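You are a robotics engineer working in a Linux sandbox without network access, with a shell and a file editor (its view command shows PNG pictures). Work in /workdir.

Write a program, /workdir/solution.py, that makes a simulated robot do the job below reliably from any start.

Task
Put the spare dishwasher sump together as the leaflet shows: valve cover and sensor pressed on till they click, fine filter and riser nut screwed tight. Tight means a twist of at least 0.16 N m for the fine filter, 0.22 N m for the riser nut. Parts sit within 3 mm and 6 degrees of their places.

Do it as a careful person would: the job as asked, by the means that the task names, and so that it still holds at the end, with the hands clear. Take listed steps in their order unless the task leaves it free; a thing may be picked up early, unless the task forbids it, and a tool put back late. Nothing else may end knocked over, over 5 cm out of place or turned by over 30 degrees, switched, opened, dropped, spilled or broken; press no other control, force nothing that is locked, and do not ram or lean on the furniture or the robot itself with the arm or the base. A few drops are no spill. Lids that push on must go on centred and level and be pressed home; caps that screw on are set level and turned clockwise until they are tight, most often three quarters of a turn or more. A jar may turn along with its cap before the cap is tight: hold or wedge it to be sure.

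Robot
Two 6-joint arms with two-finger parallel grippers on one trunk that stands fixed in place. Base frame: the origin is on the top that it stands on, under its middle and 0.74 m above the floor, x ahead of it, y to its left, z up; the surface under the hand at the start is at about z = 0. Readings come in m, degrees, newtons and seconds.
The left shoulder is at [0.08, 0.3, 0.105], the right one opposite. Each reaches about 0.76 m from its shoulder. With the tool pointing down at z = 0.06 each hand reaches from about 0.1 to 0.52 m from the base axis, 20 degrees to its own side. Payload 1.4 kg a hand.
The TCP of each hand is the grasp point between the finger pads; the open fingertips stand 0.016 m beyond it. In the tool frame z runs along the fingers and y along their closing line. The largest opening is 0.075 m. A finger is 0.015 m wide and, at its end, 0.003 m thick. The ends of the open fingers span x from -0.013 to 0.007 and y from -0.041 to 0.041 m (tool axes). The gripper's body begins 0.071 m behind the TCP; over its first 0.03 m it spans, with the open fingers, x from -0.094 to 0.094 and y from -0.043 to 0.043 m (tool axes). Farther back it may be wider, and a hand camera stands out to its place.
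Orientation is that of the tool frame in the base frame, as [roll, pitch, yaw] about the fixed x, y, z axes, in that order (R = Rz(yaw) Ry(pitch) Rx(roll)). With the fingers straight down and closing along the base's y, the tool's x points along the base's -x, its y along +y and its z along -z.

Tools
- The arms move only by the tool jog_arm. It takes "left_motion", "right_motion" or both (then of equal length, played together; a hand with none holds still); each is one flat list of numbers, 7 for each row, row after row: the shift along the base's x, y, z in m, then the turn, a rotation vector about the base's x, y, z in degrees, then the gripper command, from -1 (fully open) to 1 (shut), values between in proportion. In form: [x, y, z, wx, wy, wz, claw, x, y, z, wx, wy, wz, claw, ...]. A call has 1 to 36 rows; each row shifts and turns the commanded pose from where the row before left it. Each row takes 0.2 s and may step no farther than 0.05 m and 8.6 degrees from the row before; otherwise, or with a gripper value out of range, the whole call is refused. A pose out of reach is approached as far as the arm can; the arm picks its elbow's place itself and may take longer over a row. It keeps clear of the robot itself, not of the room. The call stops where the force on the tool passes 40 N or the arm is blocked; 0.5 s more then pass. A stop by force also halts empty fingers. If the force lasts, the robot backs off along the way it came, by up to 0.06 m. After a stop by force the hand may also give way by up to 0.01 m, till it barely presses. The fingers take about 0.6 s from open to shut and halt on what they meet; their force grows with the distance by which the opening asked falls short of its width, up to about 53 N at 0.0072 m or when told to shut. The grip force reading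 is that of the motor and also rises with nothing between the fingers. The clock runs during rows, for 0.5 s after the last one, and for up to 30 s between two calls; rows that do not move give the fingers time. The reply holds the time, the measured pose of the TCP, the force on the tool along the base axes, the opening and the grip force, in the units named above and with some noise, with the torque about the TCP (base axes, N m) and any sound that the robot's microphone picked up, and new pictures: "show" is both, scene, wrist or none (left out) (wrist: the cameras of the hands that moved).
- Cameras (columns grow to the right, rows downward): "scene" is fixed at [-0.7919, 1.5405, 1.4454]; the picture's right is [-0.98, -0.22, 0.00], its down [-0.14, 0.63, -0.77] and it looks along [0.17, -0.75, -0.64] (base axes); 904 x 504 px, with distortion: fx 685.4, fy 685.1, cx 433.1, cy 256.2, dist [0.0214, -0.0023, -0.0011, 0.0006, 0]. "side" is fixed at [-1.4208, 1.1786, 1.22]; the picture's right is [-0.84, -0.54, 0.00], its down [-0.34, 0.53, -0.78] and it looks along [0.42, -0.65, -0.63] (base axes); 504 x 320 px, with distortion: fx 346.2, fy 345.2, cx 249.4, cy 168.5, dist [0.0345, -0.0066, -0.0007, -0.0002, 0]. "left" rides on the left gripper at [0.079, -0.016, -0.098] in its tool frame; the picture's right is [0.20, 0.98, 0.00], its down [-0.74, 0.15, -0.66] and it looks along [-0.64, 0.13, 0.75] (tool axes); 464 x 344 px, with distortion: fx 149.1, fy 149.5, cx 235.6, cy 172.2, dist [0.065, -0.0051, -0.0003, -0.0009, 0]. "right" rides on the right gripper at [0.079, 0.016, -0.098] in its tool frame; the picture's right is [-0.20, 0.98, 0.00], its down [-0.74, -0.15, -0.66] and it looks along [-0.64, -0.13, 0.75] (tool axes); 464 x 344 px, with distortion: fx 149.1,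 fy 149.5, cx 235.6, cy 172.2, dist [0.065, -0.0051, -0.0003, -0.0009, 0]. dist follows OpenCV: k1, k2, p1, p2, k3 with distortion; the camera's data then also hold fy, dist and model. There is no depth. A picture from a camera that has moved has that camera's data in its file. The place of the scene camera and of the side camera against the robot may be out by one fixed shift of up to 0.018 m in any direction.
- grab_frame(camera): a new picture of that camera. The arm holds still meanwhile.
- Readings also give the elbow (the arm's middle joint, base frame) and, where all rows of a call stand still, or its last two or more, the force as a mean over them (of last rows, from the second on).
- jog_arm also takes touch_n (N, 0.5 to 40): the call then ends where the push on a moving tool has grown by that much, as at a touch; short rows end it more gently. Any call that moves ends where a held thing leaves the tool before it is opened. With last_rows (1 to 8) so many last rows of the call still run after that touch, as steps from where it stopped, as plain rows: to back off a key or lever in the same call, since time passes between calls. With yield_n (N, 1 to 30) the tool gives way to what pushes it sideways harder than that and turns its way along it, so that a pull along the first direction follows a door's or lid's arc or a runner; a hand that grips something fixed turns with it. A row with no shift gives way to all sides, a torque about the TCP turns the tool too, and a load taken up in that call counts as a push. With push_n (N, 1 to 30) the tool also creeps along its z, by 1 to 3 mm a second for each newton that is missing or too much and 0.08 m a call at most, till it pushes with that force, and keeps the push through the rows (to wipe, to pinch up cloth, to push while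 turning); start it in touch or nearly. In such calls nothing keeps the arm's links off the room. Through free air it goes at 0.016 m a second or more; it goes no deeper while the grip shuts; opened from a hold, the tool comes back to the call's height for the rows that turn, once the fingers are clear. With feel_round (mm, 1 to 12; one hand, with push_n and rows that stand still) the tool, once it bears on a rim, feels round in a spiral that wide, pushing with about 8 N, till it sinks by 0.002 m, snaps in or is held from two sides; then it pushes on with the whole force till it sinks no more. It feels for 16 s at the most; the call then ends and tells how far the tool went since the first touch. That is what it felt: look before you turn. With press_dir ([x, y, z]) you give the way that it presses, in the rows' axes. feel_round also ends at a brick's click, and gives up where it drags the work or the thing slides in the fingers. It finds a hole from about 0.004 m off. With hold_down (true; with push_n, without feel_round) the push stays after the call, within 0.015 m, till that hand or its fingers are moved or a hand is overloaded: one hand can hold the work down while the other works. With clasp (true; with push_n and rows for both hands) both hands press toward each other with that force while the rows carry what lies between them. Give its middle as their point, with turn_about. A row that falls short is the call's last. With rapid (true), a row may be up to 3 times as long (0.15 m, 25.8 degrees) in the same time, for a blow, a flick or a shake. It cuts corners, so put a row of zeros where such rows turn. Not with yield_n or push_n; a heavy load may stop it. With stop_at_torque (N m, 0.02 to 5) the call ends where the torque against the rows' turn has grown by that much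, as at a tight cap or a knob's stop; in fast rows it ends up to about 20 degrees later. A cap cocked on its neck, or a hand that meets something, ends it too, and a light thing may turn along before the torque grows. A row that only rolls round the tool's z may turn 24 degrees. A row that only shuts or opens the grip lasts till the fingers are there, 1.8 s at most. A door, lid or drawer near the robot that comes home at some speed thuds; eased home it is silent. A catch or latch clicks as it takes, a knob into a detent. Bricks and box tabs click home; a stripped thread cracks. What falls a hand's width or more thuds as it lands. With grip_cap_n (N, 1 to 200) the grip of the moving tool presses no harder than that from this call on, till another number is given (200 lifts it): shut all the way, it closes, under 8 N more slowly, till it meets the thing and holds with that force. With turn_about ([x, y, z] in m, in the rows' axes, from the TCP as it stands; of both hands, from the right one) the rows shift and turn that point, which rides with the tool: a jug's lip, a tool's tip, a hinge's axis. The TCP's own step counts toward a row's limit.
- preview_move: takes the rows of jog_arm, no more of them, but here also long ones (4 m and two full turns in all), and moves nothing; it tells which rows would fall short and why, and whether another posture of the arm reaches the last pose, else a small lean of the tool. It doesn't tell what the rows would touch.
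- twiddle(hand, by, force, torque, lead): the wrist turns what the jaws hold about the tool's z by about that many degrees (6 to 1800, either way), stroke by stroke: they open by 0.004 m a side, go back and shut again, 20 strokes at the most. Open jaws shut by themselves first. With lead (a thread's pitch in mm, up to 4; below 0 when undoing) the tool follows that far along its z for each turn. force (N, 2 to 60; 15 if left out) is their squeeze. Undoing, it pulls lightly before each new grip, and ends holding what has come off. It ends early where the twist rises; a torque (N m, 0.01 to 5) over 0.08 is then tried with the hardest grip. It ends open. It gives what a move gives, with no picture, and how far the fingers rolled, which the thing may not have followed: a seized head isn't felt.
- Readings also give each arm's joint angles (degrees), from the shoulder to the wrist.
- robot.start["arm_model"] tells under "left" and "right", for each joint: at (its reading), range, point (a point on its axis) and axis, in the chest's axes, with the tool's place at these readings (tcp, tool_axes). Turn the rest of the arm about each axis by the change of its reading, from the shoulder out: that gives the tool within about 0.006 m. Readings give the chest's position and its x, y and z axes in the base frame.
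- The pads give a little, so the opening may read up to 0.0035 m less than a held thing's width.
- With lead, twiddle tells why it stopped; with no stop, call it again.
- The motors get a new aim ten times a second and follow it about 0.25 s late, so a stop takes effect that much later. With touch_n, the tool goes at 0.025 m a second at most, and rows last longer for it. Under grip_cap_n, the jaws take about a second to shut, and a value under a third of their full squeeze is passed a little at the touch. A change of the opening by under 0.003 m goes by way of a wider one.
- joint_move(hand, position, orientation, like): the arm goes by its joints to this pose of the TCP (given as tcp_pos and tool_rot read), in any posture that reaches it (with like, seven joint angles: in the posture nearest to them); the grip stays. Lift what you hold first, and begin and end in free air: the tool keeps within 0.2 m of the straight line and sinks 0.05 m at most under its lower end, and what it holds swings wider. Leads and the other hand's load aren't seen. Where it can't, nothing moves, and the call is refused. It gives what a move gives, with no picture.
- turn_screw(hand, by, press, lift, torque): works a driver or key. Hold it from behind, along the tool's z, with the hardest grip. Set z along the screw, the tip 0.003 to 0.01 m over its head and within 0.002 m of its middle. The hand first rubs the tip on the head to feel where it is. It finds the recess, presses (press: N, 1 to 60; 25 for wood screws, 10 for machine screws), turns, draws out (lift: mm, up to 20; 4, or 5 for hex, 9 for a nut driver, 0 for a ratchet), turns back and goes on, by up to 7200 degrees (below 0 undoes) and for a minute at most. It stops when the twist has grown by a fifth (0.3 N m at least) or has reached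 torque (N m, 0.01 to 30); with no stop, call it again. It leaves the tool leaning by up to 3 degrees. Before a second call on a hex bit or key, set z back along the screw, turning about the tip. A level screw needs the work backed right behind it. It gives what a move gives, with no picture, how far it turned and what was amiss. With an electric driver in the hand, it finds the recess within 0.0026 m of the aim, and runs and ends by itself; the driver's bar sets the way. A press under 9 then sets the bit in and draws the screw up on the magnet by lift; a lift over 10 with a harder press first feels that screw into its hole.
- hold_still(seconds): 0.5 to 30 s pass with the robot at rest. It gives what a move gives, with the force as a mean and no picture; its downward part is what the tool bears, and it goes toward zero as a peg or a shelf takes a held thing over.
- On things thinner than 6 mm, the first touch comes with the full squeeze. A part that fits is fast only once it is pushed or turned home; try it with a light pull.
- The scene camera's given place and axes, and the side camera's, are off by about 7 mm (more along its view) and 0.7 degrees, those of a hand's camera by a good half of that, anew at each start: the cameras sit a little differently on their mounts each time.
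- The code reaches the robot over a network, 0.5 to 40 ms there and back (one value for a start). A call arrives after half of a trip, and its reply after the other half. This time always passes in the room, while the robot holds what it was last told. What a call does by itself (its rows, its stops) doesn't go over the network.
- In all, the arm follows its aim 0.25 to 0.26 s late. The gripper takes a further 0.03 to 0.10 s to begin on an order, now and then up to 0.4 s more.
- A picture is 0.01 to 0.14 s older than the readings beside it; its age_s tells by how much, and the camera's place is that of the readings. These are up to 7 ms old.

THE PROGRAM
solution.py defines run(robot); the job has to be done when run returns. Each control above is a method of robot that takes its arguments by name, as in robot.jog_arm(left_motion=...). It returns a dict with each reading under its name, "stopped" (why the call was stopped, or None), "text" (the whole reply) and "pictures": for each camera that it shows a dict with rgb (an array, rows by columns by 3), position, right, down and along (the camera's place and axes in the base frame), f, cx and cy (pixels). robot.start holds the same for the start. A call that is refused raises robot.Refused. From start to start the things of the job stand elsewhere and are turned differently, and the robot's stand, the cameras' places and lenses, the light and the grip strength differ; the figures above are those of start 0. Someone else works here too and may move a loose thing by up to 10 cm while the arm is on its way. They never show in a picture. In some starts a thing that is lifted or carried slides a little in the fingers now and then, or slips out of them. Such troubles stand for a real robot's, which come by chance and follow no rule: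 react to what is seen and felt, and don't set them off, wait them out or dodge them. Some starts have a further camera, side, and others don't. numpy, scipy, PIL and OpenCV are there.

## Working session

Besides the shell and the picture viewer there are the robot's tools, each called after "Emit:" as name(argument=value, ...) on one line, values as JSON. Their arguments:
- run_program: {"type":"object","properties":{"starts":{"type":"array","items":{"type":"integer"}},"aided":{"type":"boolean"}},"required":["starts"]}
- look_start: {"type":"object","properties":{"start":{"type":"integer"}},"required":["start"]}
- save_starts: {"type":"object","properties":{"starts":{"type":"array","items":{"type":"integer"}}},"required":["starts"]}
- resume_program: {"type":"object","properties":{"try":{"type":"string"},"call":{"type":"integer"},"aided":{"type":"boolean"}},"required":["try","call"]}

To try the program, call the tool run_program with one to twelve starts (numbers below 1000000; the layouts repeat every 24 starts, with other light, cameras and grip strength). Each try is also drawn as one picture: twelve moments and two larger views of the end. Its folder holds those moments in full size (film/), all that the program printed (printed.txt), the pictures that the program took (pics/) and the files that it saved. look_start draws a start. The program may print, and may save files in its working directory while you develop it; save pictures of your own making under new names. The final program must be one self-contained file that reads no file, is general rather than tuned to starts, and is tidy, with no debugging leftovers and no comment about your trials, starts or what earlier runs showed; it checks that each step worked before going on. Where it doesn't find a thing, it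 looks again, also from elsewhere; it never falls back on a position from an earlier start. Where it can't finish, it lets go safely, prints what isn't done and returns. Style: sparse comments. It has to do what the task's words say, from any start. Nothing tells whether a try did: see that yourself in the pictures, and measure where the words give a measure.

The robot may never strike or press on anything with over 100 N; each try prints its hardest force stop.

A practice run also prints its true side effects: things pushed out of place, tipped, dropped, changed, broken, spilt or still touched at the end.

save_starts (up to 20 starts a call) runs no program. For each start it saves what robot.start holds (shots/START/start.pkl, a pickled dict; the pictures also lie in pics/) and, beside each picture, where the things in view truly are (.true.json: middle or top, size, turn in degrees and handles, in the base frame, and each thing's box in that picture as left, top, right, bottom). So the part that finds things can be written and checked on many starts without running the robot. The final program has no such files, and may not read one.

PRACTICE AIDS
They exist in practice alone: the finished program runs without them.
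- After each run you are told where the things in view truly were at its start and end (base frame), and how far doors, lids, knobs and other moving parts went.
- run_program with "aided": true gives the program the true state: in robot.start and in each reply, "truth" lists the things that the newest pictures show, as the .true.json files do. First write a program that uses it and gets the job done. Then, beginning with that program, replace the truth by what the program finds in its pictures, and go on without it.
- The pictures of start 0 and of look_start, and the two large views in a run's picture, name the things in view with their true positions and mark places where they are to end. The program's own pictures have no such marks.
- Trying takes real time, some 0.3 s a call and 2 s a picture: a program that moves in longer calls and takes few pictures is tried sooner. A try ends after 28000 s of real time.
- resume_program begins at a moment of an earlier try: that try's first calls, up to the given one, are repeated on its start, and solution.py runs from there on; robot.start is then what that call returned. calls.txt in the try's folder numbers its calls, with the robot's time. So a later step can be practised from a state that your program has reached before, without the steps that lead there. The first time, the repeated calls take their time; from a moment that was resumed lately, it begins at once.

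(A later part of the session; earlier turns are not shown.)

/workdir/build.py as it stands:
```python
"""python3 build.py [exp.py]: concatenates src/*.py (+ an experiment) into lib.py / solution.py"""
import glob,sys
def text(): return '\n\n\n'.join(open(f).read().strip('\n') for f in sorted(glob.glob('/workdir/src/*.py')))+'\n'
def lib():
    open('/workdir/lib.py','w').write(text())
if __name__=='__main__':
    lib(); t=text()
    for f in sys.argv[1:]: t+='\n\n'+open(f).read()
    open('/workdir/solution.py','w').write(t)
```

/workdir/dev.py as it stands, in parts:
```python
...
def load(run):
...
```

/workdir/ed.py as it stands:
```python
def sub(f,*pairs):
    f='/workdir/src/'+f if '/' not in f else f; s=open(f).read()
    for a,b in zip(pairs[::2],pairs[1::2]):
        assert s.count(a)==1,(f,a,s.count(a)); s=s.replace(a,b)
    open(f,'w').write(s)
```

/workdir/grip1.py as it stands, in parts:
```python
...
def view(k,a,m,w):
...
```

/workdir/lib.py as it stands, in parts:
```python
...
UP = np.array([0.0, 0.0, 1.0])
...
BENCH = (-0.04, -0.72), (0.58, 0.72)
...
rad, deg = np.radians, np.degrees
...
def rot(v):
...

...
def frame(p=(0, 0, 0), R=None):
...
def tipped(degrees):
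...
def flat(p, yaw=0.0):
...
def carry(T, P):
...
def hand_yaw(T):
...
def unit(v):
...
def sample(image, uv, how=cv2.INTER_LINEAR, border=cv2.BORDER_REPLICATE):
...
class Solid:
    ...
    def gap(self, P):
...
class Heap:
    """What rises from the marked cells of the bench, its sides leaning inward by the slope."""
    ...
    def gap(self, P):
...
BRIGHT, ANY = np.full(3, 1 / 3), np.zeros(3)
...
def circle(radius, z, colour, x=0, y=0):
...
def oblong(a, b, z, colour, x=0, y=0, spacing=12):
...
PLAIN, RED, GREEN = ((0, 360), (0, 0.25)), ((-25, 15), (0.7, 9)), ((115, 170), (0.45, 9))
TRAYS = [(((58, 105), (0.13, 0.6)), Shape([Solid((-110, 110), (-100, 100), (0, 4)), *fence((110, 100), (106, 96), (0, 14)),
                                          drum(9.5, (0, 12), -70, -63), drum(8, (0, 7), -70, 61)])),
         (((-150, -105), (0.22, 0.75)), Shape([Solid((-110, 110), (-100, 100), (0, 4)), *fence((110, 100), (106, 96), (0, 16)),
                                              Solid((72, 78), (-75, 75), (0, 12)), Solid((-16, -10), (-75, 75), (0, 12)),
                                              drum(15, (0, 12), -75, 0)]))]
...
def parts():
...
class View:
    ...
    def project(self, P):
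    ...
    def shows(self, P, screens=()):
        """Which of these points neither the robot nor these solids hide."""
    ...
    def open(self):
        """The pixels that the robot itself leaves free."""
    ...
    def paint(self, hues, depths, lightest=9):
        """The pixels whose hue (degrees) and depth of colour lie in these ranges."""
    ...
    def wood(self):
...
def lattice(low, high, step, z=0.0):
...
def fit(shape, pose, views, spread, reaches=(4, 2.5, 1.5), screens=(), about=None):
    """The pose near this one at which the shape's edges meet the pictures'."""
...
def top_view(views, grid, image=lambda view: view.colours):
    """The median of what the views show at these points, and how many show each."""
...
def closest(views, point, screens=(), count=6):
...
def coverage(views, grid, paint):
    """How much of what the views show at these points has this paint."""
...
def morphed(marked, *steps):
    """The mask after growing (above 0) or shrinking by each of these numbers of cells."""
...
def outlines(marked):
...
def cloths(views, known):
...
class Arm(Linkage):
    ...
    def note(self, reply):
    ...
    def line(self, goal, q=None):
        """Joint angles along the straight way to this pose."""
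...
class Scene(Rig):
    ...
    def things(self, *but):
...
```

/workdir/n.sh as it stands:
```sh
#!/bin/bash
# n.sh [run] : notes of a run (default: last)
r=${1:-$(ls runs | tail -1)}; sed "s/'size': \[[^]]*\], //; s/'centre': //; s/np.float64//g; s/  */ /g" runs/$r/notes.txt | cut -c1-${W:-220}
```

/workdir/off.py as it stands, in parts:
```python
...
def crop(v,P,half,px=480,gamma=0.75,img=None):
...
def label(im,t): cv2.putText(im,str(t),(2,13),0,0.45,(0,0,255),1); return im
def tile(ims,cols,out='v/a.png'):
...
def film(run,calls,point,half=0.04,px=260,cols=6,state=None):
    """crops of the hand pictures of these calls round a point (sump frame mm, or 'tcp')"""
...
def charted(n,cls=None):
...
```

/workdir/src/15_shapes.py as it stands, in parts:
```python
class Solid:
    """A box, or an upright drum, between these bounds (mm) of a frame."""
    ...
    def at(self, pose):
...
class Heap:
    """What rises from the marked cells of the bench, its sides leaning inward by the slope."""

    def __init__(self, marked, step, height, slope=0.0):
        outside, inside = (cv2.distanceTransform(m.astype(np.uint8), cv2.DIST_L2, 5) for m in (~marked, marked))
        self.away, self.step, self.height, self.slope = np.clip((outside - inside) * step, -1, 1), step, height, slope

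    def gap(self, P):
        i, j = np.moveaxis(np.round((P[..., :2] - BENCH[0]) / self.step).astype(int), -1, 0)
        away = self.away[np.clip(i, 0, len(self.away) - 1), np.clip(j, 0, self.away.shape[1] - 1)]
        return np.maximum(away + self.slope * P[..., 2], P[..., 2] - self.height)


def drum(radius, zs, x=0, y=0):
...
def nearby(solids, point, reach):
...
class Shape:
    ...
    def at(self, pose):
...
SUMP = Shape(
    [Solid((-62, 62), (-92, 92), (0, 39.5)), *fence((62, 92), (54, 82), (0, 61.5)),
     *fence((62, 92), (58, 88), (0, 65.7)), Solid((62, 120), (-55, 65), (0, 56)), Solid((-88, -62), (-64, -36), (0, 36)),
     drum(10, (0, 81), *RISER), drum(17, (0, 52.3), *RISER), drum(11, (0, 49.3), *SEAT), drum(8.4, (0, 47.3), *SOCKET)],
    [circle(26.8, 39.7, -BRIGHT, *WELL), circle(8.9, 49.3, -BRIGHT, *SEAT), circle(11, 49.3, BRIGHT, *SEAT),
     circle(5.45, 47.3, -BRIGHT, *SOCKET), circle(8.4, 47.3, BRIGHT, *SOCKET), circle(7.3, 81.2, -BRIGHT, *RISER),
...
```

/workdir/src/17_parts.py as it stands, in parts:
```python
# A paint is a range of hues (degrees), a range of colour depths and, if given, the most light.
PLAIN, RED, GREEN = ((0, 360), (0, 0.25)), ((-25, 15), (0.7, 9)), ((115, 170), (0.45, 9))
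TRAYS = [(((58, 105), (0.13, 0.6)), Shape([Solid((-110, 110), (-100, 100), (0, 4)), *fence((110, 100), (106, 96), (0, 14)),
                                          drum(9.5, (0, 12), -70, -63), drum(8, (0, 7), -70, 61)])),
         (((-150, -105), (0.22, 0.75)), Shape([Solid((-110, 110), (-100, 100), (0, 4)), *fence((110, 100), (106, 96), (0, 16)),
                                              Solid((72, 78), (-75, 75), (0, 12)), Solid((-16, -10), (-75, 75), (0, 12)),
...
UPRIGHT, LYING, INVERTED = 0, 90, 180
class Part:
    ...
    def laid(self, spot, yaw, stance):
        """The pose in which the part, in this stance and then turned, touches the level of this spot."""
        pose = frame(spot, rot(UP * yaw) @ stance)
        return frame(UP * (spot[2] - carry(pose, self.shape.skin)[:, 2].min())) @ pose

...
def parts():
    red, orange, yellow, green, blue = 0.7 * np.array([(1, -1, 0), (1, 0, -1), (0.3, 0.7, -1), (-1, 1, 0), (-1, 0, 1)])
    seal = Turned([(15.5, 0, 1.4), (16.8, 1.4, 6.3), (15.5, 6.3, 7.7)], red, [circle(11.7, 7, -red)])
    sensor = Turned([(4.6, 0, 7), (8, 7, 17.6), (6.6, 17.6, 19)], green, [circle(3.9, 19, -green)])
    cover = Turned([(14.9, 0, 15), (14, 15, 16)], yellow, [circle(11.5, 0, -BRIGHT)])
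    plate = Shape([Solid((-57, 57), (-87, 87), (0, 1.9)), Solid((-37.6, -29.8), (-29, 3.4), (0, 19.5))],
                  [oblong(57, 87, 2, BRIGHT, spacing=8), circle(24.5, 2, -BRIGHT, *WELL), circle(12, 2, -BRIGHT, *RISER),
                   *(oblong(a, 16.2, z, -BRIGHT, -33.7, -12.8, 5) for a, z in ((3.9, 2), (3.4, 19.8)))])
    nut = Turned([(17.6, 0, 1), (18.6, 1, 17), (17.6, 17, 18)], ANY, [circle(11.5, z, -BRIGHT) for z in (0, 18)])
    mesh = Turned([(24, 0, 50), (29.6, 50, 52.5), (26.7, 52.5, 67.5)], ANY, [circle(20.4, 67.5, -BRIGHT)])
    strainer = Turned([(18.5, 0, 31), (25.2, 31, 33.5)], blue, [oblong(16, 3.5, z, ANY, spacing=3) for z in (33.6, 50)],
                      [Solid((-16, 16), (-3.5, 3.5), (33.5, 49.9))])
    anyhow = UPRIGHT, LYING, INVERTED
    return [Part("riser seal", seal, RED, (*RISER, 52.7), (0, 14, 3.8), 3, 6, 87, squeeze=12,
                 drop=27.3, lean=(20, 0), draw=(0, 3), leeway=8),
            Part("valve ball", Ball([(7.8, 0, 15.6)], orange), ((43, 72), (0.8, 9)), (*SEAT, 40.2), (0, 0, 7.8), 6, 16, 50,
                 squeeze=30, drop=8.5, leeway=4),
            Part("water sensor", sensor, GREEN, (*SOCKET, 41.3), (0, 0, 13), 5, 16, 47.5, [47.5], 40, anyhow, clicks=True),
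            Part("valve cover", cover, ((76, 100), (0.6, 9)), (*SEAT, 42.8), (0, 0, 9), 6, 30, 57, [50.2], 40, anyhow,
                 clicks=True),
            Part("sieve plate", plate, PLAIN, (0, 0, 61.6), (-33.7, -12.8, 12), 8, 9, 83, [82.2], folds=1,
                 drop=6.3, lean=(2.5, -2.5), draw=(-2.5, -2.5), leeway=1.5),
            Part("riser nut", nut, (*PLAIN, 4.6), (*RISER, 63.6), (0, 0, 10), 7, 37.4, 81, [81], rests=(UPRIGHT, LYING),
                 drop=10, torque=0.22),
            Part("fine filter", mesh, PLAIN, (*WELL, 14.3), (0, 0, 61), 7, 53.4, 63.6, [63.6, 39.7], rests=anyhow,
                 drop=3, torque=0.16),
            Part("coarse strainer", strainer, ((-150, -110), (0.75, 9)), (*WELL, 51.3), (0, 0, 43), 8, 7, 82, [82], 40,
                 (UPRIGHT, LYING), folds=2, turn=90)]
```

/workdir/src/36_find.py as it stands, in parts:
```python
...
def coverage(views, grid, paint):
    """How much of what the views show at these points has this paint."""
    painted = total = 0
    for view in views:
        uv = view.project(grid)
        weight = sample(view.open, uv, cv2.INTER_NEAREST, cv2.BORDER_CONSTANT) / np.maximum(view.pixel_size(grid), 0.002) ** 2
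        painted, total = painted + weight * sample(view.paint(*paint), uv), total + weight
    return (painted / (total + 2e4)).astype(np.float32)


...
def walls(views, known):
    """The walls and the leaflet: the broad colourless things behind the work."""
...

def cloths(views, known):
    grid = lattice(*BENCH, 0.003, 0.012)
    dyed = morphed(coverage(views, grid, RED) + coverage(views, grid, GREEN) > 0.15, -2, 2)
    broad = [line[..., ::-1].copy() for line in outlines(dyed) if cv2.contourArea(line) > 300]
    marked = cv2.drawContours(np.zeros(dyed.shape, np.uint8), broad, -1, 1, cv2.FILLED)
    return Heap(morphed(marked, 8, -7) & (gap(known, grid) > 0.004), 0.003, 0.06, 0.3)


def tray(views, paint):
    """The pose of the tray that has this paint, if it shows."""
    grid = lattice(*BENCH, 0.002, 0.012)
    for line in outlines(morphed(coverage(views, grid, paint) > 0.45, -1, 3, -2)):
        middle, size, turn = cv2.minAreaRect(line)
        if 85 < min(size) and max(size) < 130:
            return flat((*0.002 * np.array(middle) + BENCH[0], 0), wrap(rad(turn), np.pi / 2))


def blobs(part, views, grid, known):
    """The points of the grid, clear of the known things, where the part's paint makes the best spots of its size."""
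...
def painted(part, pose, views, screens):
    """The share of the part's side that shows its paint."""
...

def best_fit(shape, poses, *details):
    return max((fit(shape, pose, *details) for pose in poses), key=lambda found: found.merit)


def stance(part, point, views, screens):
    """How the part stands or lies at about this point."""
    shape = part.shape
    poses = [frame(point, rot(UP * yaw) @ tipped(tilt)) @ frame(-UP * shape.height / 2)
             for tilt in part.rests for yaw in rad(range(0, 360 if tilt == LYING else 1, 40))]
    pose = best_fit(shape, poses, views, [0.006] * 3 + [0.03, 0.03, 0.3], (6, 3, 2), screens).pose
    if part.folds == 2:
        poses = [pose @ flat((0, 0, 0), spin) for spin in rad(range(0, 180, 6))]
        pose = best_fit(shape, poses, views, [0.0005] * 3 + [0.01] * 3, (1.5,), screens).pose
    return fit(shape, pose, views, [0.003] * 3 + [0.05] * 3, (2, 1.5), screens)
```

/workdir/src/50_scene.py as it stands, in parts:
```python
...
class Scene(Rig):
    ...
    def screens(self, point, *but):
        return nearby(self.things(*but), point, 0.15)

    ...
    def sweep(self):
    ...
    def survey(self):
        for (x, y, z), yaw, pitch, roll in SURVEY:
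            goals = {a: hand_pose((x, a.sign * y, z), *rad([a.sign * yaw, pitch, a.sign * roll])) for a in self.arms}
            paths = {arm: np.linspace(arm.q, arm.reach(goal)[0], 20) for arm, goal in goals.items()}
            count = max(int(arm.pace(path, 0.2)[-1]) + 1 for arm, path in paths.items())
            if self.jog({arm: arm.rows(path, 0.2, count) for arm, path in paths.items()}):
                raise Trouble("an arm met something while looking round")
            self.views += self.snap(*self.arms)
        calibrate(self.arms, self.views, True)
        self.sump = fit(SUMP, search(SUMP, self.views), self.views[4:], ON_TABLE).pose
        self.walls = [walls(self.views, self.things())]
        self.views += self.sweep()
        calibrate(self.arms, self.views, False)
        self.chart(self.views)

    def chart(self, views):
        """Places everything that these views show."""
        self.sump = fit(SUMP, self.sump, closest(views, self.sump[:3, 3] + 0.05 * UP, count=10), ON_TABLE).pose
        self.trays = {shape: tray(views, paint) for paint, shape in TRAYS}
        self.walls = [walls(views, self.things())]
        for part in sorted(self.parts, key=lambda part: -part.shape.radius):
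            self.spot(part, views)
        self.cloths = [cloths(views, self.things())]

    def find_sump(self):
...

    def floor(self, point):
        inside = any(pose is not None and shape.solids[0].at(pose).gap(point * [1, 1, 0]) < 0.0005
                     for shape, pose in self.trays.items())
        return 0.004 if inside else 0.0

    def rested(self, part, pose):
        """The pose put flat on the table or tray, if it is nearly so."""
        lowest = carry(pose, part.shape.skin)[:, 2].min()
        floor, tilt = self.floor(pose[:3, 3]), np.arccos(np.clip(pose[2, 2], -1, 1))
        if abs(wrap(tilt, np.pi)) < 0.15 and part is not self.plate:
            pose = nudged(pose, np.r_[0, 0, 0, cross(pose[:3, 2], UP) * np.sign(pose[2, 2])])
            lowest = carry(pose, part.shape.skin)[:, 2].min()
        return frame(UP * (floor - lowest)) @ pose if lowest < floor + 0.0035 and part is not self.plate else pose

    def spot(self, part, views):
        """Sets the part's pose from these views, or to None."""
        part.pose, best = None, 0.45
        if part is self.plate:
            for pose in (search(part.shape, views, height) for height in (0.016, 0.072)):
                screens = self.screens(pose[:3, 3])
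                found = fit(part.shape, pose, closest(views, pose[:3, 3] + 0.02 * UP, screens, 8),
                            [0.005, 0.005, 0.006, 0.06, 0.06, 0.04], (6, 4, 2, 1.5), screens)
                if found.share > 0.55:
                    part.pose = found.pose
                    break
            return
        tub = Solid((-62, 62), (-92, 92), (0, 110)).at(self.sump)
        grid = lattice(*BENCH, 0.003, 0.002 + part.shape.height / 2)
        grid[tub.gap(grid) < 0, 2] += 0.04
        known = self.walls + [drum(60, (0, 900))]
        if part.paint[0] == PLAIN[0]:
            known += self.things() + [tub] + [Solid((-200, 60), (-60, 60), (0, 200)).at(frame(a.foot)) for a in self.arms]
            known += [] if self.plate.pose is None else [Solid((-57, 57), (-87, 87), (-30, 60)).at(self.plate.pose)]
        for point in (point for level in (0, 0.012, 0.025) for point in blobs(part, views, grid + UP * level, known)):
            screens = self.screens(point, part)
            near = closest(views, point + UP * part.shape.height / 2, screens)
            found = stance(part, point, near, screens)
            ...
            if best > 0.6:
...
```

View /workdir/v/a.png

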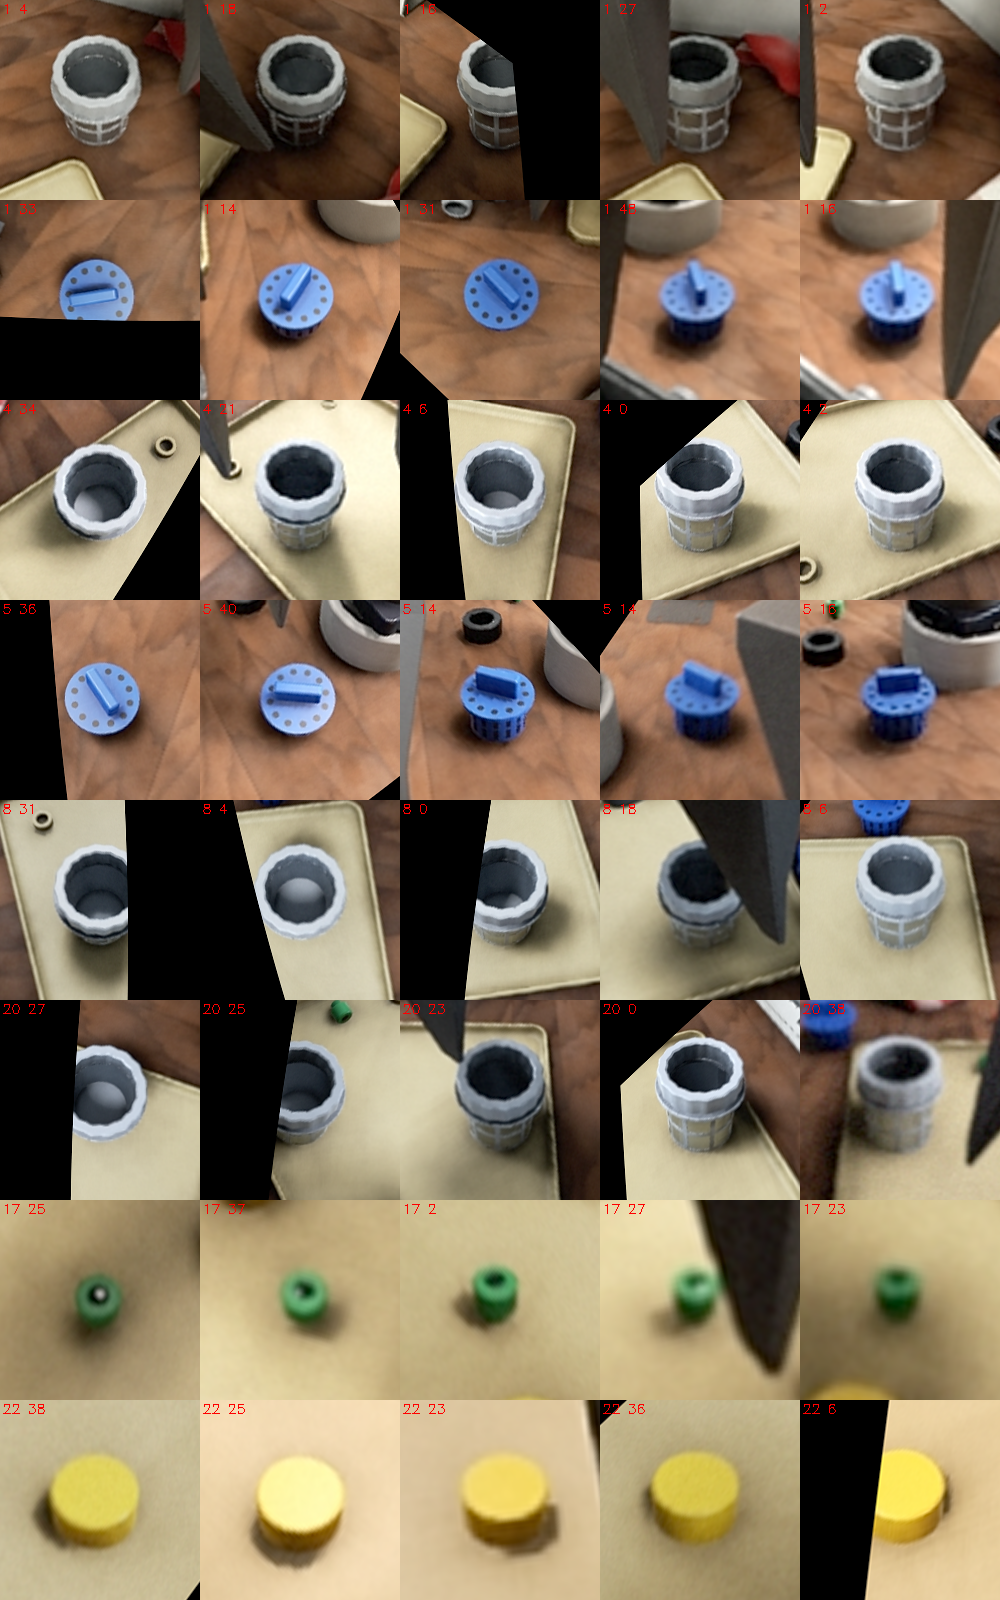

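```bash
cd /workdir; cat > t24.py <<'E'
from off import *
np.set_printoptions(precision=2)
D=[]
for n in range(24):
    S=charted(n); row={}
    for a in S.arms:
        V=[v for v in S.views if v.arm is a]; w=np.median([[np.median(t[v.wood>0]) for t in v.tints] for v in V if v.wood.sum()>5000],0); row[a.side,'wood']=w
        t=np.linspace(0,6.28,24,endpoint=False); ring=lambda r,z: np.c_[r*np.cos(t),r*np.sin(t),0*t+z]/1000
        pts={'filt':S.where(S.parts[6])+ring(23.5,33),'nut':S.where(S.parts[5])+ring(15,9),'stra':S.where(S.parts[7])+ring(14,8),'cove':S.where(S.parts[3])+ring(7,8),
             'rim':carry(S.sump,oblong(56,85,61.6,BRIGHT)[:,:3])}
        for k,p in zip(('filt','nut','stra','cove'),(6,5,7,3)):
            if S.parts[p].pose is not None and norm(S.parts[p].middle-S.where(S.parts[p]))<0.012: pts[k]+=(S.parts[p].middle-S.where(S.parts[p]))*[1,1,0]
        for (pa,sh),k in zip(TRAYS,('beige','blue')): pts[k]=carry(S.trays[sh],oblong(90,85,4,BRIGHT)[:,:3])
        for k,P in pts.items():
            c=[np.median(sample(np.dstack([*v.tints,v.light]).astype(np.float32),v.project(P)[None])[0][v.shows(P)],0) for v in closest(V,P.mean(0),(),8) if v.shows(P).mean()>0.4]
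            row[a.side,k]=np.array(c).reshape(-1,3)
    D.append(row)
pickle.dump(D,open('/tmp/col.pkl','wb'))
E
python3 t24.py; cat > t25.py <<'E'
import pickle,numpy as np,cv2
D=pickle.load(open('/tmp/col.pkl','rb')); cols={'filt':(0,0,0),'nut':(255,0,255),'stra':(255,0,0),'cove':(0,200,255),'rim':(128,128,128),'beige':(0,160,0),'blue':(255,200,0)}
W=np.mean([r[s,'wood'] for r in D for s in ('left','right')],0); print(W,np.std([r[s,'wood'] for r in D for s in ('left','right')],0))
ims=[]
for mode in (0,1,2):
    im=np.full((600,500,3),255,np.uint8); f=lambda p:(int(300+p[0]*220),int(420-p[1]*280))
    for r in (0.25,0.5,0.75,1): cv2.ellipse(im,f((0,0)),(int(220*r),int(280*r)),0,0,360,(200,200,200))
    for r in D:
        for s in ('left','right'):
            off=[0,r[s,'wood']-W,np.median(r[s,'rim'][:,:2],0) if len(r[s,'rim']) else 0][mode]
            cv2.circle(im,f(r[s,'wood']-off),2,(0,60,140),-1)
            for k,c in cols.items():
                for p in r[s,k]: cv2.circle(im,f(p[:2]-off),1,c,-1)
    ims.append(im)
cv2.imwrite('v/a.png',np.hstack(ims))
E
python3 t25.py
```

```text
[0.4261173 0.3421538] [0.03363271 0.04208545]
```

View /workdir/v/a.png

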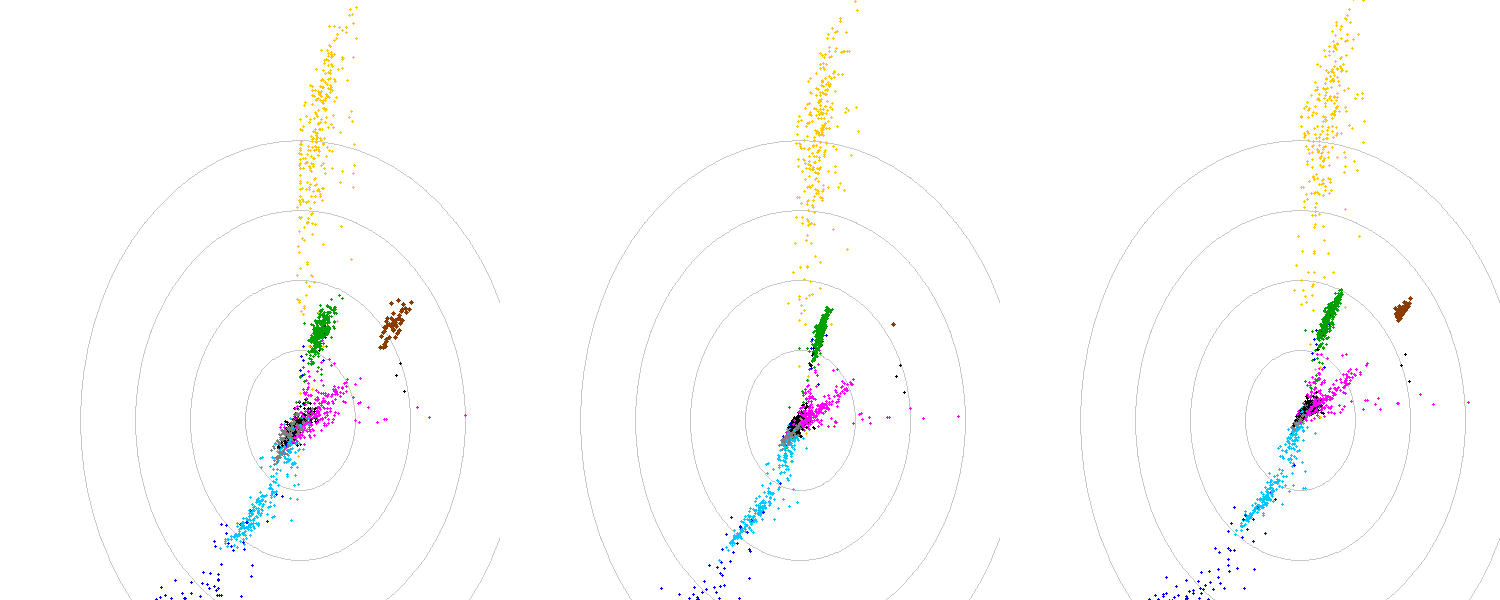

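```bash
cd /workdir; cat > t23.py <<'E'
from off import *
ims=[]; C=[]
for n in range(24):
    S=charted(n)
    for p in S.parts:
        if p.name not in S.truth or p is S.plate: continue
        P=S.where(p); g=cloths(S.views,S.things()[:0]).gap(P*[1,1,0])-p.shape.radius if 0 else S.cloths[0].gap(P*[1,1,0])-p.shape.radius
        if g<0.014: C.append((g,n,p.name,S,p,P))
C.sort(key=lambda c:c[0])
for g,n,name,S,p,P in C: print(n,name,round(1000*g))
for g,n,name,S,p,P in C[:7]:
    V=closest(S.views,P+UP*p.shape.height/2,(),12); W=[V[0]]
    while len(W)<5: W.append(max(V,key=lambda v:min(norm(unit(v.eye-P)-unit(w.eye-P)) for w in W)))
    ims+=[label(crop(v,P,0.06,220)[0],f'{n} {v.i}') for v in W]
tile(ims,5)
E
python3 t23.py
```

```text
9 fine filter -1
7 coarse strainer -1
2 coarse strainer 1
10 valve cover 2
17 coarse strainer 2
14 riser nut 3
22 riser nut 4
6 coarse strainer 5
6 valve cover 5
13 coarse strainer 7
7 riser nut 7
0 fine filter 11
```

View /workdir/v/a.png

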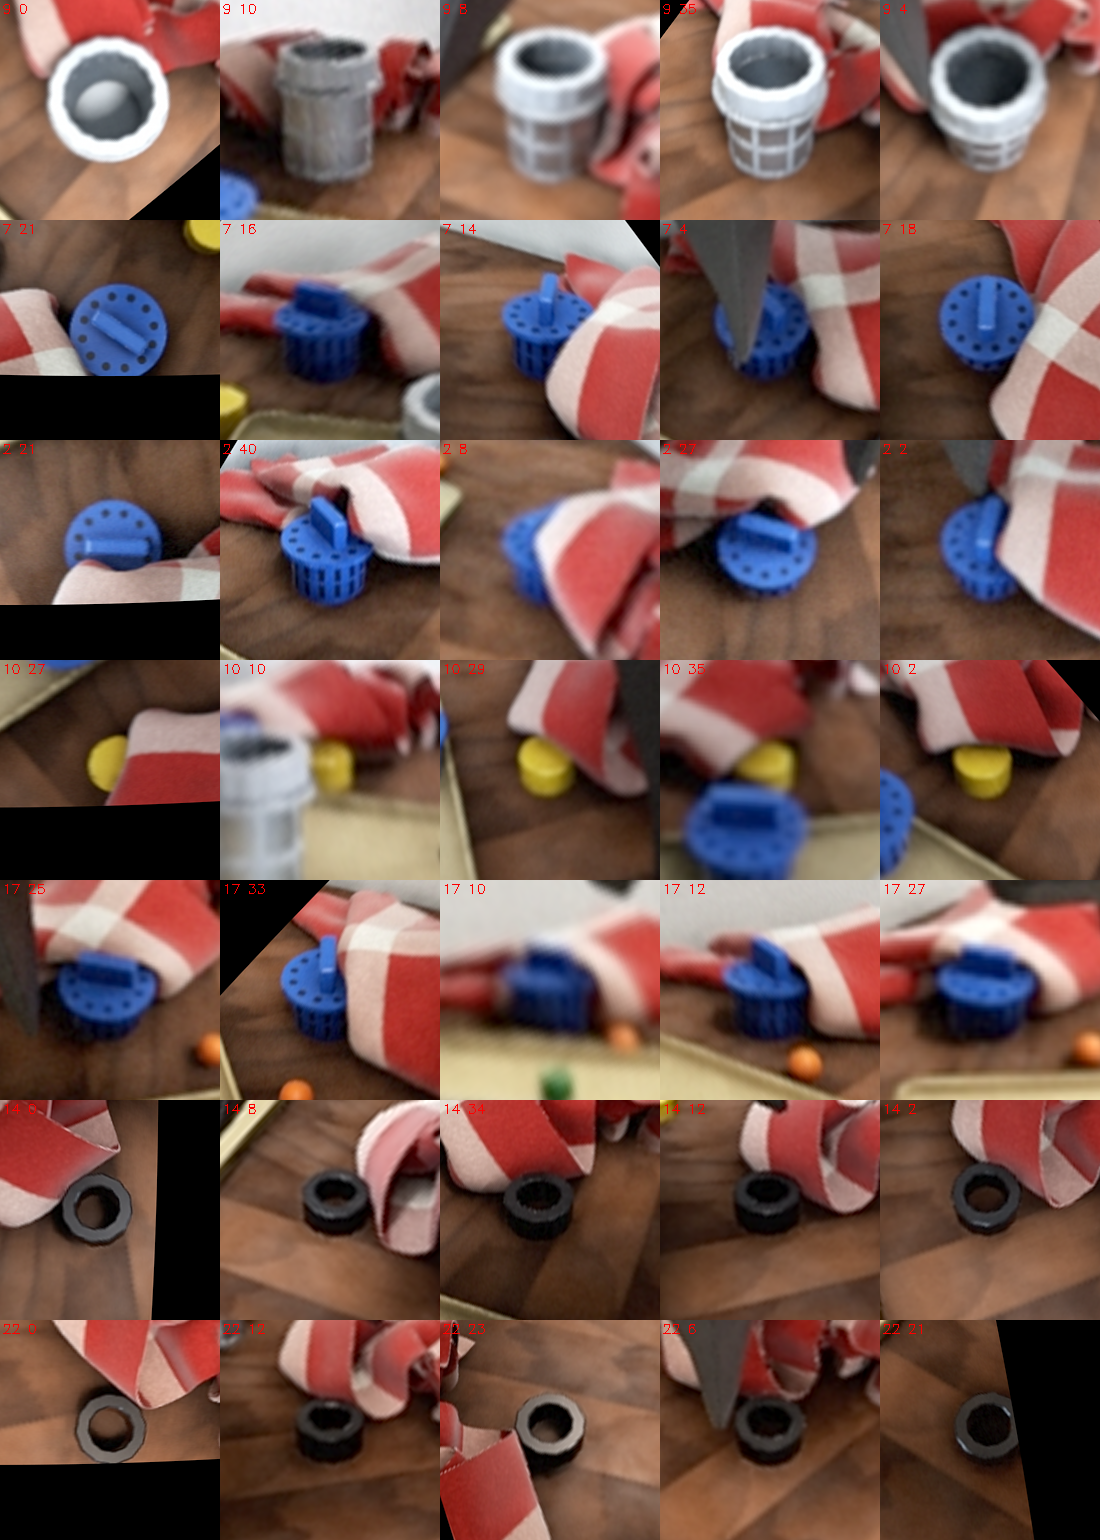

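```bash
cd /workdir; for r in 025_start34 025_start31 024_start27 024_start29; do echo $r $(grep -a -A2 "hover valve cover" runs/$r/notes.txt | grep -a grip | awk '{print $1":"$3}'); done; cat > t23.py <<'E'
from off import *
ims=[]
for n,k in ((9,6),(7,7),(2,7),(10,3),(17,7),(14,5),(22,5),(6,7),(6,3),(13,7),(7,5),(0,6)):
    S=charted(n); p=S.parts[k]; P=p.middle
    for z in (0.03,):
        grid=lattice(P[:2]-0.08,P[:2]+0.08,0.0006,z)[:266,:266]
        V=sorted(closest(S.views,P*[1,1,0]+UP*z,(),30),key=lambda v:-unit(v.eye-P)[2])[:3]
        im=top_view(V,grid)[0].clip(0,255).astype(np.uint8)[...,::-1].copy()
        for zz,th,col in ((0.012,0.15,(0,255,255)),(0.03,0.4,(0,255,0))):
            G=lattice(*BENCH,0.003,zz); dyed=morphed(coverage(S.views,G,RED)>th,-2,2); broad=[line[...,::-1].copy() for line in outlines(dyed) if cv2.contourArea(line)>300]
            marked=morphed(cv2.drawContours(np.zeros(dyed.shape,np.uint8),broad,-1,1,cv2.FILLED),8,-7); m=Heap(marked,0.003,0.06).gap(grid*[1,1,0])<0; im[m&~morphed(m,-1)]=col
        cv2.circle(im,(133,133),int(p.shape.radius/0.0006),(255,255,255)); ims.append(label(np.ascontiguousarray(im[::-1,::-1]),f'{n} {deg(np.arccos(unit(V[0].eye-P)[2])):.0f}'))
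tile(ims,4)
E
python3 t23.py
```

```text
025_start34 362:0.0283
025_start31 128:0.0285 144:0.0285
024_start27 151:0.0282 245:0.0284
024_start29 152:0.0285
```

View /workdir/v/a.png

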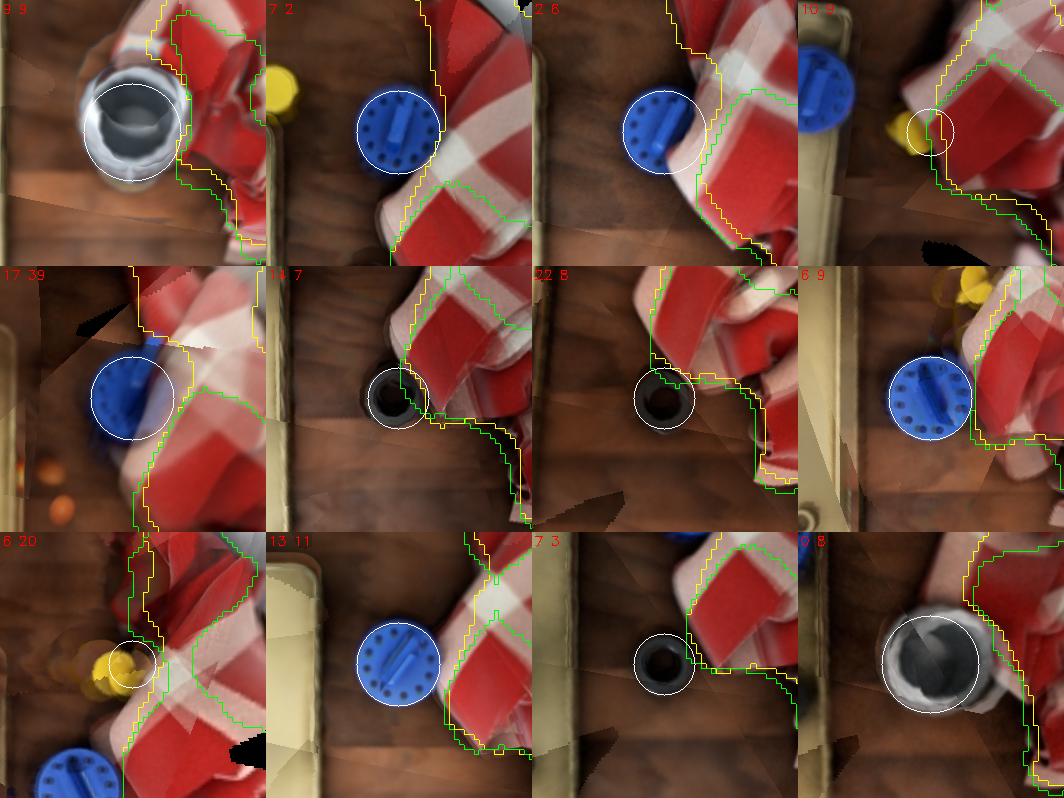

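```bash
cd /workdir; W=150 ./n.sh 025_start34 | awk '$1>=350 && $1<=385'; cat > t23.py <<'E'
from off import *
L,V,d=film('025_start34',range(354,384),'tcp',0.07,330,3)
for v in V: print(v.i,deg(hand_yaw(v.hand)).round(),v.hand[:3,3],[ (t['centre']) for t in L[v.i].get('truth',[]) if 'red tea' in t['name']])
E
python3 t23.py
```

```text
352 find valve cover (array([ 320.2, -392.8, 8. ]), (0.0010258739640732902))
352 KEEP
355 hover valve cover 0.36 [-0.5 0.7 0. -0. -0. 0. ]
357 down [-2.9 0.9 -1.5 -0.5 7.2 2.2]
362 grip 0.0283 31.9 [-11.5 1.8 -0.6 12.8 44.2 -16. ]
364 inhand 0.52 [ -1.4 -0.6 -0.6 1.1 -28.8 1.4] 0.0283 (array([ 3.3, -5.3, 0. ]), 7)
366 inhand 0.61 [ 0.6 -0.8 0.1 7.8 14. 2.1] 0.0283 (array([ 3.3, -1.4, 1. ]), 5)
366 sump 0.54 [-0.7 1. 0. -0.2 -0.6 3. ]
371 peck [ 0.9 0.2 -1. -7.2 4.3 0.6] [1.7 0. 4.1]
372 peck [ 1.2 -0.1 -0.9 3. 2.2 -2.6] [ 1.1 -1. 4.1]
373 peck [ 0.6 0.3 -0.7 2.5 0.6 -2.6] [ 1. -1.1 3.3]
374 peck [ 0.7 0.5 -0.2 2.1 -1.1 -2.6] [2.1 0.2 5.3]
375 peck [ 0.4 0.1 -0.8 0.4 -0.7 -2.6] [ 1.3 -0.2 3.8]
376 peck [ 0.1 0.2 -0.4 1.4 -4.5 -0.8] [-0.8 0.5 4.3]
377 peck [ 0.8 -0. -0.1 -0.5 -5.9 2.7] [0.2 0. 4.7]
378 peck [ 1.5 -0.4 0.2 -2.6 -7.3 2.7] [ 1. -0.9 5.3]
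379 peck [ 0.2 0.4 0.9 3.1 -4.9 1. ] [-0.6 -0.4 3.3]
380 more [ 0.2 0.1 1.2 3.2 -4.9 1. ] [0.1 1. 4.6]
381 peck [ 1.3 -1.6 0.8 -0.5 -5.9 -2.5] [ 1. -0.2 5. ]
382 peck [-0.2 -0.3 0.4 -8.7 6.4 -1.2] [ 0.8 -0.1 4.1]
383 peck [-0.9 0.5 0.6 3. 2.2 2.6] [-0.4 -1.2 4.2]
384 peck [-0.4 0.7 0.9 -2.2 3.3 2.5] [1. 0.8 5.9]
385 more [ 0.6 0. 1.1 -2.1 3.3 -1. ] [1.5 1.4 6. ]
355 88.0 [ 0.3213 -0.3915  0.0526] [[0.35, -0.464, 0.021]]
364 89.0 [ 0.3128 -0.3918  0.0454] [[0.358, -0.445, 0.019]]
366 -14.0 [0.2548 0.0022 0.0866] [[0.256, -0.112, 0.05]]
```

View /workdir/v/a.png

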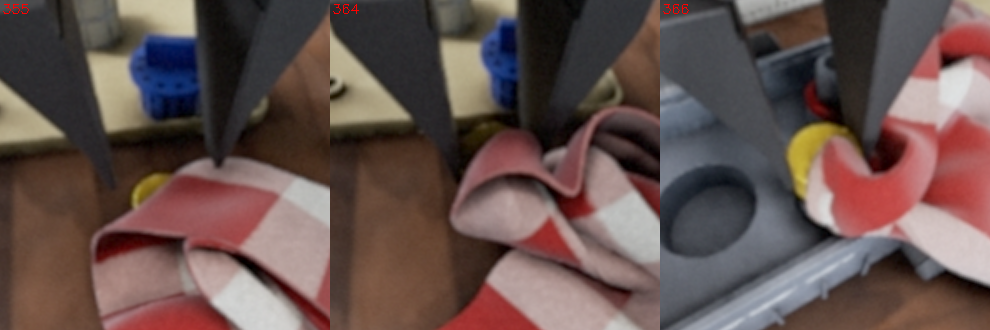

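```bash
cd /workdir; cp -r src /tmp/src_026; python3 - <<'E'
from ed import sub
sub('17_parts.py',"PLAIN, RED, GREEN = ((0, 360), (0, 0.25)), ((-25, 15), (0.7, 9)), ((115, 170), (0.45, 9))",
 "PLAIN, RED, GREEN = ((0, 360), (0, 0.19)), ((-25, 15), (0.7, 9)), ((115, 170), (0.45, 9))\nCLOTHS = ((-25, 24), (0.17, 9)), ((115, 170), (0.17, 9))",
 "nut, (*PLAIN, 4.6)","nut, ((0, 360), (0, 0.25), 4.6)","((-150, -110), (0.75, 9))","((-150, -110), (0.62, 9))","(0.22, 0.75))","(0.22, 0.7))",
 '''        """The pose in which the part, in this stance and then turned, touches the level of this spot."""
        pose = frame(spot, rot(UP * yaw) @ stance)
''','''        """The pose in which the part, in this stance and then turned, rests on this spot."""
        pose = frame(spot, rot(UP * yaw) @ stance) @ frame(-UP * self.shape.height / 2)
''')
sub('15_shapes.py','''    """What rises from the marked cells of the bench, its sides leaning inward by the slope."""

    def __init__(self, marked, step, height, slope=0.0):''','''    """What rises to this height from the marked cells of the bench."""

    def __init__(self, marked, step, height):''',
 "self.away, self.step, self.height, self.slope = np.clip((outside - inside) * step, -1, 1), step, height, slope","self.away, self.step, self.height = np.clip((outside - inside) * step, -1, 1), step, height",
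 '''        return np.maximum(away + self.slope * P[..., 2], P[..., 2] - self.height)
''','''        return np.maximum(away, P[..., 2] - self.height)

    def blocks(self, P, eye, inset=0.0):
        share = (0.65 * self.height - P[:, 2:]) / (eye[2] - P[:, 2:])
        return (share[:, 0] > 0) & (self.gap(P + share * (eye - P)) < -inset)
''')
s=open('src/36_find.py').read()
a,b=s.index('def cloths'),s.index('def tray')
s=s[:a]+'''def cloths(views):
    grid = lattice(*BENCH, 0.003, 0.025)
    dyed = [morphed(coverage(views, grid, paint) > 0.35, -1, 5, -4) for paint in CLOTHS]
    broad = [cv2.approxPolyDP(line[..., ::-1].copy(), 0.5, True) for marked in dyed for line in outlines(marked)
             if cv2.contourArea(line) > 400]
    marked = cv2.drawContours(np.zeros(grid.shape[:2], np.uint8), broad, -1, 1, cv2.FILLED)
    return Heap(morphed(marked, 9, -9), 0.003, 0.055)


'''+s[b:]
a=s.index('def stance')
s=s[:a]+'''def stance(part, spot, views, screens, leeway):
    """How the part stands or lies at about this spot; in doubt, upright."""
    shape = part.shape
    fits = [fit(shape, part.laid(spot, yaw, tipped(tilt)), views, [0.006, 0.006, leeway, 0.03, 0.03, 0.3], (6, 3, 2), screens)
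            for tilt in part.rests for yaw in rad(range(0, 360 if tilt == LYING else 1, 40))]
    pose = max(fits, key=lambda found: found.merit * (1.3 if found.pose[2, 2] > 0.8 and found.merit > 0 else 1)).pose
    if part.folds == 2:
        fits = [fit(shape, pose @ flat((0, 0, 0), spin), views, [0.0005] * 3 + [0.01] * 3, (1.5,), screens)
                for spin in rad(range(0, 180, 6))]
        pose = max(fits, key=lambda found: found.merit).pose
    return fit(shape, pose, views, [0.003, 0.003, leeway] + [0.05] * 3, (2, 1.5), screens)
'''
a,b=s.index('def best_fit'),s.index('def stance')
s=s[:a]+s[b:]
s=s.replace("    painted = total = 0\n","    painted = total = np.zeros(grid.shape[:-1])\n")
open('src/36_find.py','w').write(s)

s=open('src/50_scene.py').read()
a,b=s.index('    def floor'),s.index('    def rested')
s=s[:a]+'''    def floor(self, P):
        """The height of what a thing at these points would rest on."""
        heights = [0 * P[..., 0]]
        for shape, pose in [*self.trays.items(), (SUMP, self.sump), (self.plate.shape, self.plate.pose)]:
            if pose is not None:
                base = shape.solids[0].at(pose)
                heights.append(base.top * (base.gap(P * [1, 1, 0] + UP * base.pose[2, 3]) < 0.0005))
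        return np.max(heights, 0)

'''+s[b:]
a=s.index('        tub = Solid((-62')
s=s[:a]+'''        grid, known = lattice(*BENCH, 0.003), self.walls + [drum(60, (0, 900))]
        grid[..., 2], waist = self.floor(grid), UP * part.shape.height * (0.85 if part.paint is PLAIN else 0.6)
        if part.paint[0] == PLAIN[0]:
            known += self.things() + [Solid((-62, 62), (-92, 92), (0, 200)).at(self.sump)]
            known += [Solid((-200, 60), (-60, 60), (0, 200)).at(frame(arm.foot)) for arm in self.arms]
            known += [] if self.plate.pose is None else [Solid((-57, 57), (-87, 87), (-30, 90)).at(self.plate.pose)]
        for lift, leeway in ((0, 0.001), (0.01, 0.005), (0.025, 0.006)):
            for point in blobs(part, views, grid + waist + UP * lift, known):
                screens = self.screens(point, part)
                near = closest(views, point + UP * part.shape.height / 3, screens)
                found = stance(part, point - waist, near, screens, leeway)
                note('spot', part.name, lift, 1000 * point, round(found.share, 2), round(painted(part, found.pose, near, screens), 2), found.pose[2, 2])
                if found.share - 4 * lift > best and painted(part, found.pose, near, screens) > 0.35:
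                    part.pose, best = self.rested(part, found.pose), found.share - 4 * lift
                if best > 0.6:
                    return
'''
open('src/50_scene.py','w').write(s)
sub('50_scene.py',"return nearby(self.things(*but), point, 0.15)","return nearby(self.things(*but) + self.cloths, point, 0.15)",
'''        self.walls = [walls(views, self.things())]
        for part in sorted(self.parts, key=lambda part: -part.shape.radius):
            self.spot(part, views)
        self.cloths = [cloths(views, self.things())]
''','''        self.walls, self.cloths = [walls(views, self.things())], [cloths(views)]
        self.take_stock(views)

    def take_stock(self, views):
        """Looks in these views for the loose parts that are missing, or no longer where they were."""
        for part in sorted(self.parts, key=lambda part: -part.shape.radius):
            if not part.done and (part.pose is None or self.gone(part, views)):
                self.spot(part, views)
                if part.pose is not None and self.gone(part, views):
                    part.pose = None

    def gone(self, part, views):
        """Whether the last of these views that show the part's place well show nothing of it there."""
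        screens, top = self.screens(part.middle, part), part.middle + UP * part.shape.height / 3
        near = closest(views, top, screens, 8)
        last = [view for view in views if view in near and norm(view.eye - top) < 0.35][-2:]
        return len(last) == 2 and part is not self.plate and painted(part, part.pose, last, screens) < 0.12
''',
'''        self.chart(self.views)
''','''        self.chart(self.views)
        if any(part.pose is None for part in self.parts):
            self.take_stock(self.sweep())
''')
E
cat > t26.py <<'E'
from off import *
ims=[]
for n,k in ((9,6),(7,7),(2,7),(10,3),(17,7),(14,5),(22,5),(6,3)):
    S=charted(n); p=S.parts[k]; P=p.middle; grid=lattice(P[:2]-0.12,P[:2]+0.12,0.0009,0.03)[:266,:266]
    V=sorted(closest(S.views,P*[1,1,0]+UP*0.03,(),30),key=lambda v:-unit(v.eye-P)[2])[:3]
    im=top_view(V,grid)[0].clip(0,255).astype(np.uint8)[...,::-1].copy(); m=cloths(S.views).gap(grid)<0; im[m&~morphed(m,-1)]=(0,255,0)
    cv2.circle(im,(133,133),int(p.shape.radius/0.0009),(255,255,255)); ims.append(label(np.ascontiguousarray(im[::-1,::-1]),n))
tile(ims,4)
E
python3 t26.py
```

```text
(no output)
```

View /workdir/v/a.png

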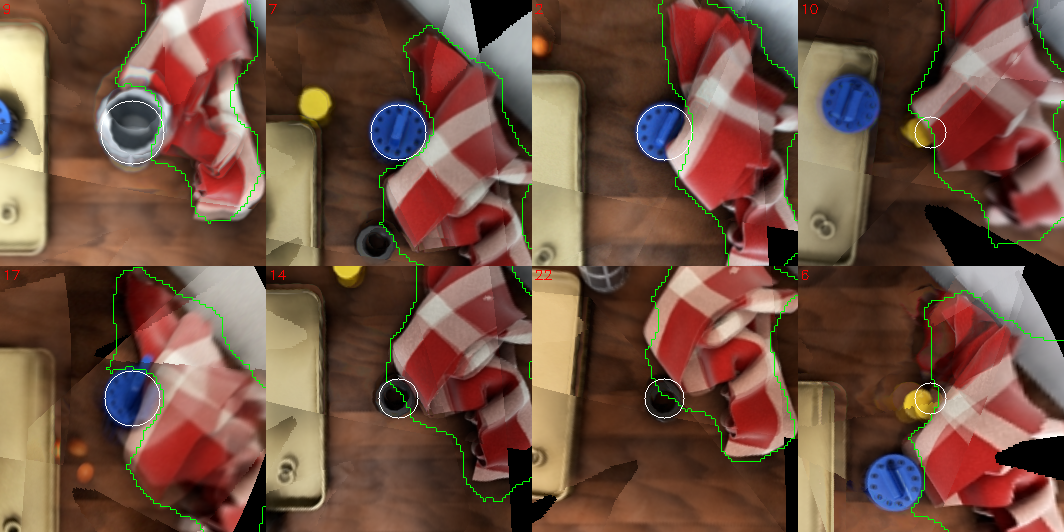

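```bash
cd /workdir; python3 - <<'E'
s=open('src/36_find.py').read()
a,b=s.index('def cloths'),s.index('def tray')
s=s[:a]+'''def cloths(views):
    """The cloths: broad patches that nearly all views show dyed at one height or another."""
    grid, broad = lattice(*BENCH, 0.003), []
    for paint in CLOTHS:
        dyed = np.max([coverage(views, grid + UP * z, paint) for z in (0.003, 0.015, 0.027, 0.037, 0.047)], 0) > 0.66
        broad += [line[..., ::-1].copy() for line in outlines(morphed(dyed, -1, 6, -5)) if cv2.contourArea(line) > 300]
    marked = cv2.drawContours(np.zeros(grid.shape[:2], np.uint8), broad, -1, 1, cv2.FILLED)
    return Heap(morphed(marked, 7, -6), 0.003, 0.055)


'''+s[b:]
open('src/36_find.py','w').write(s)
E
time python3 t26.py
```

```text
real	0m30.567s
user	0m29.867s
sys	0m2.657s
```

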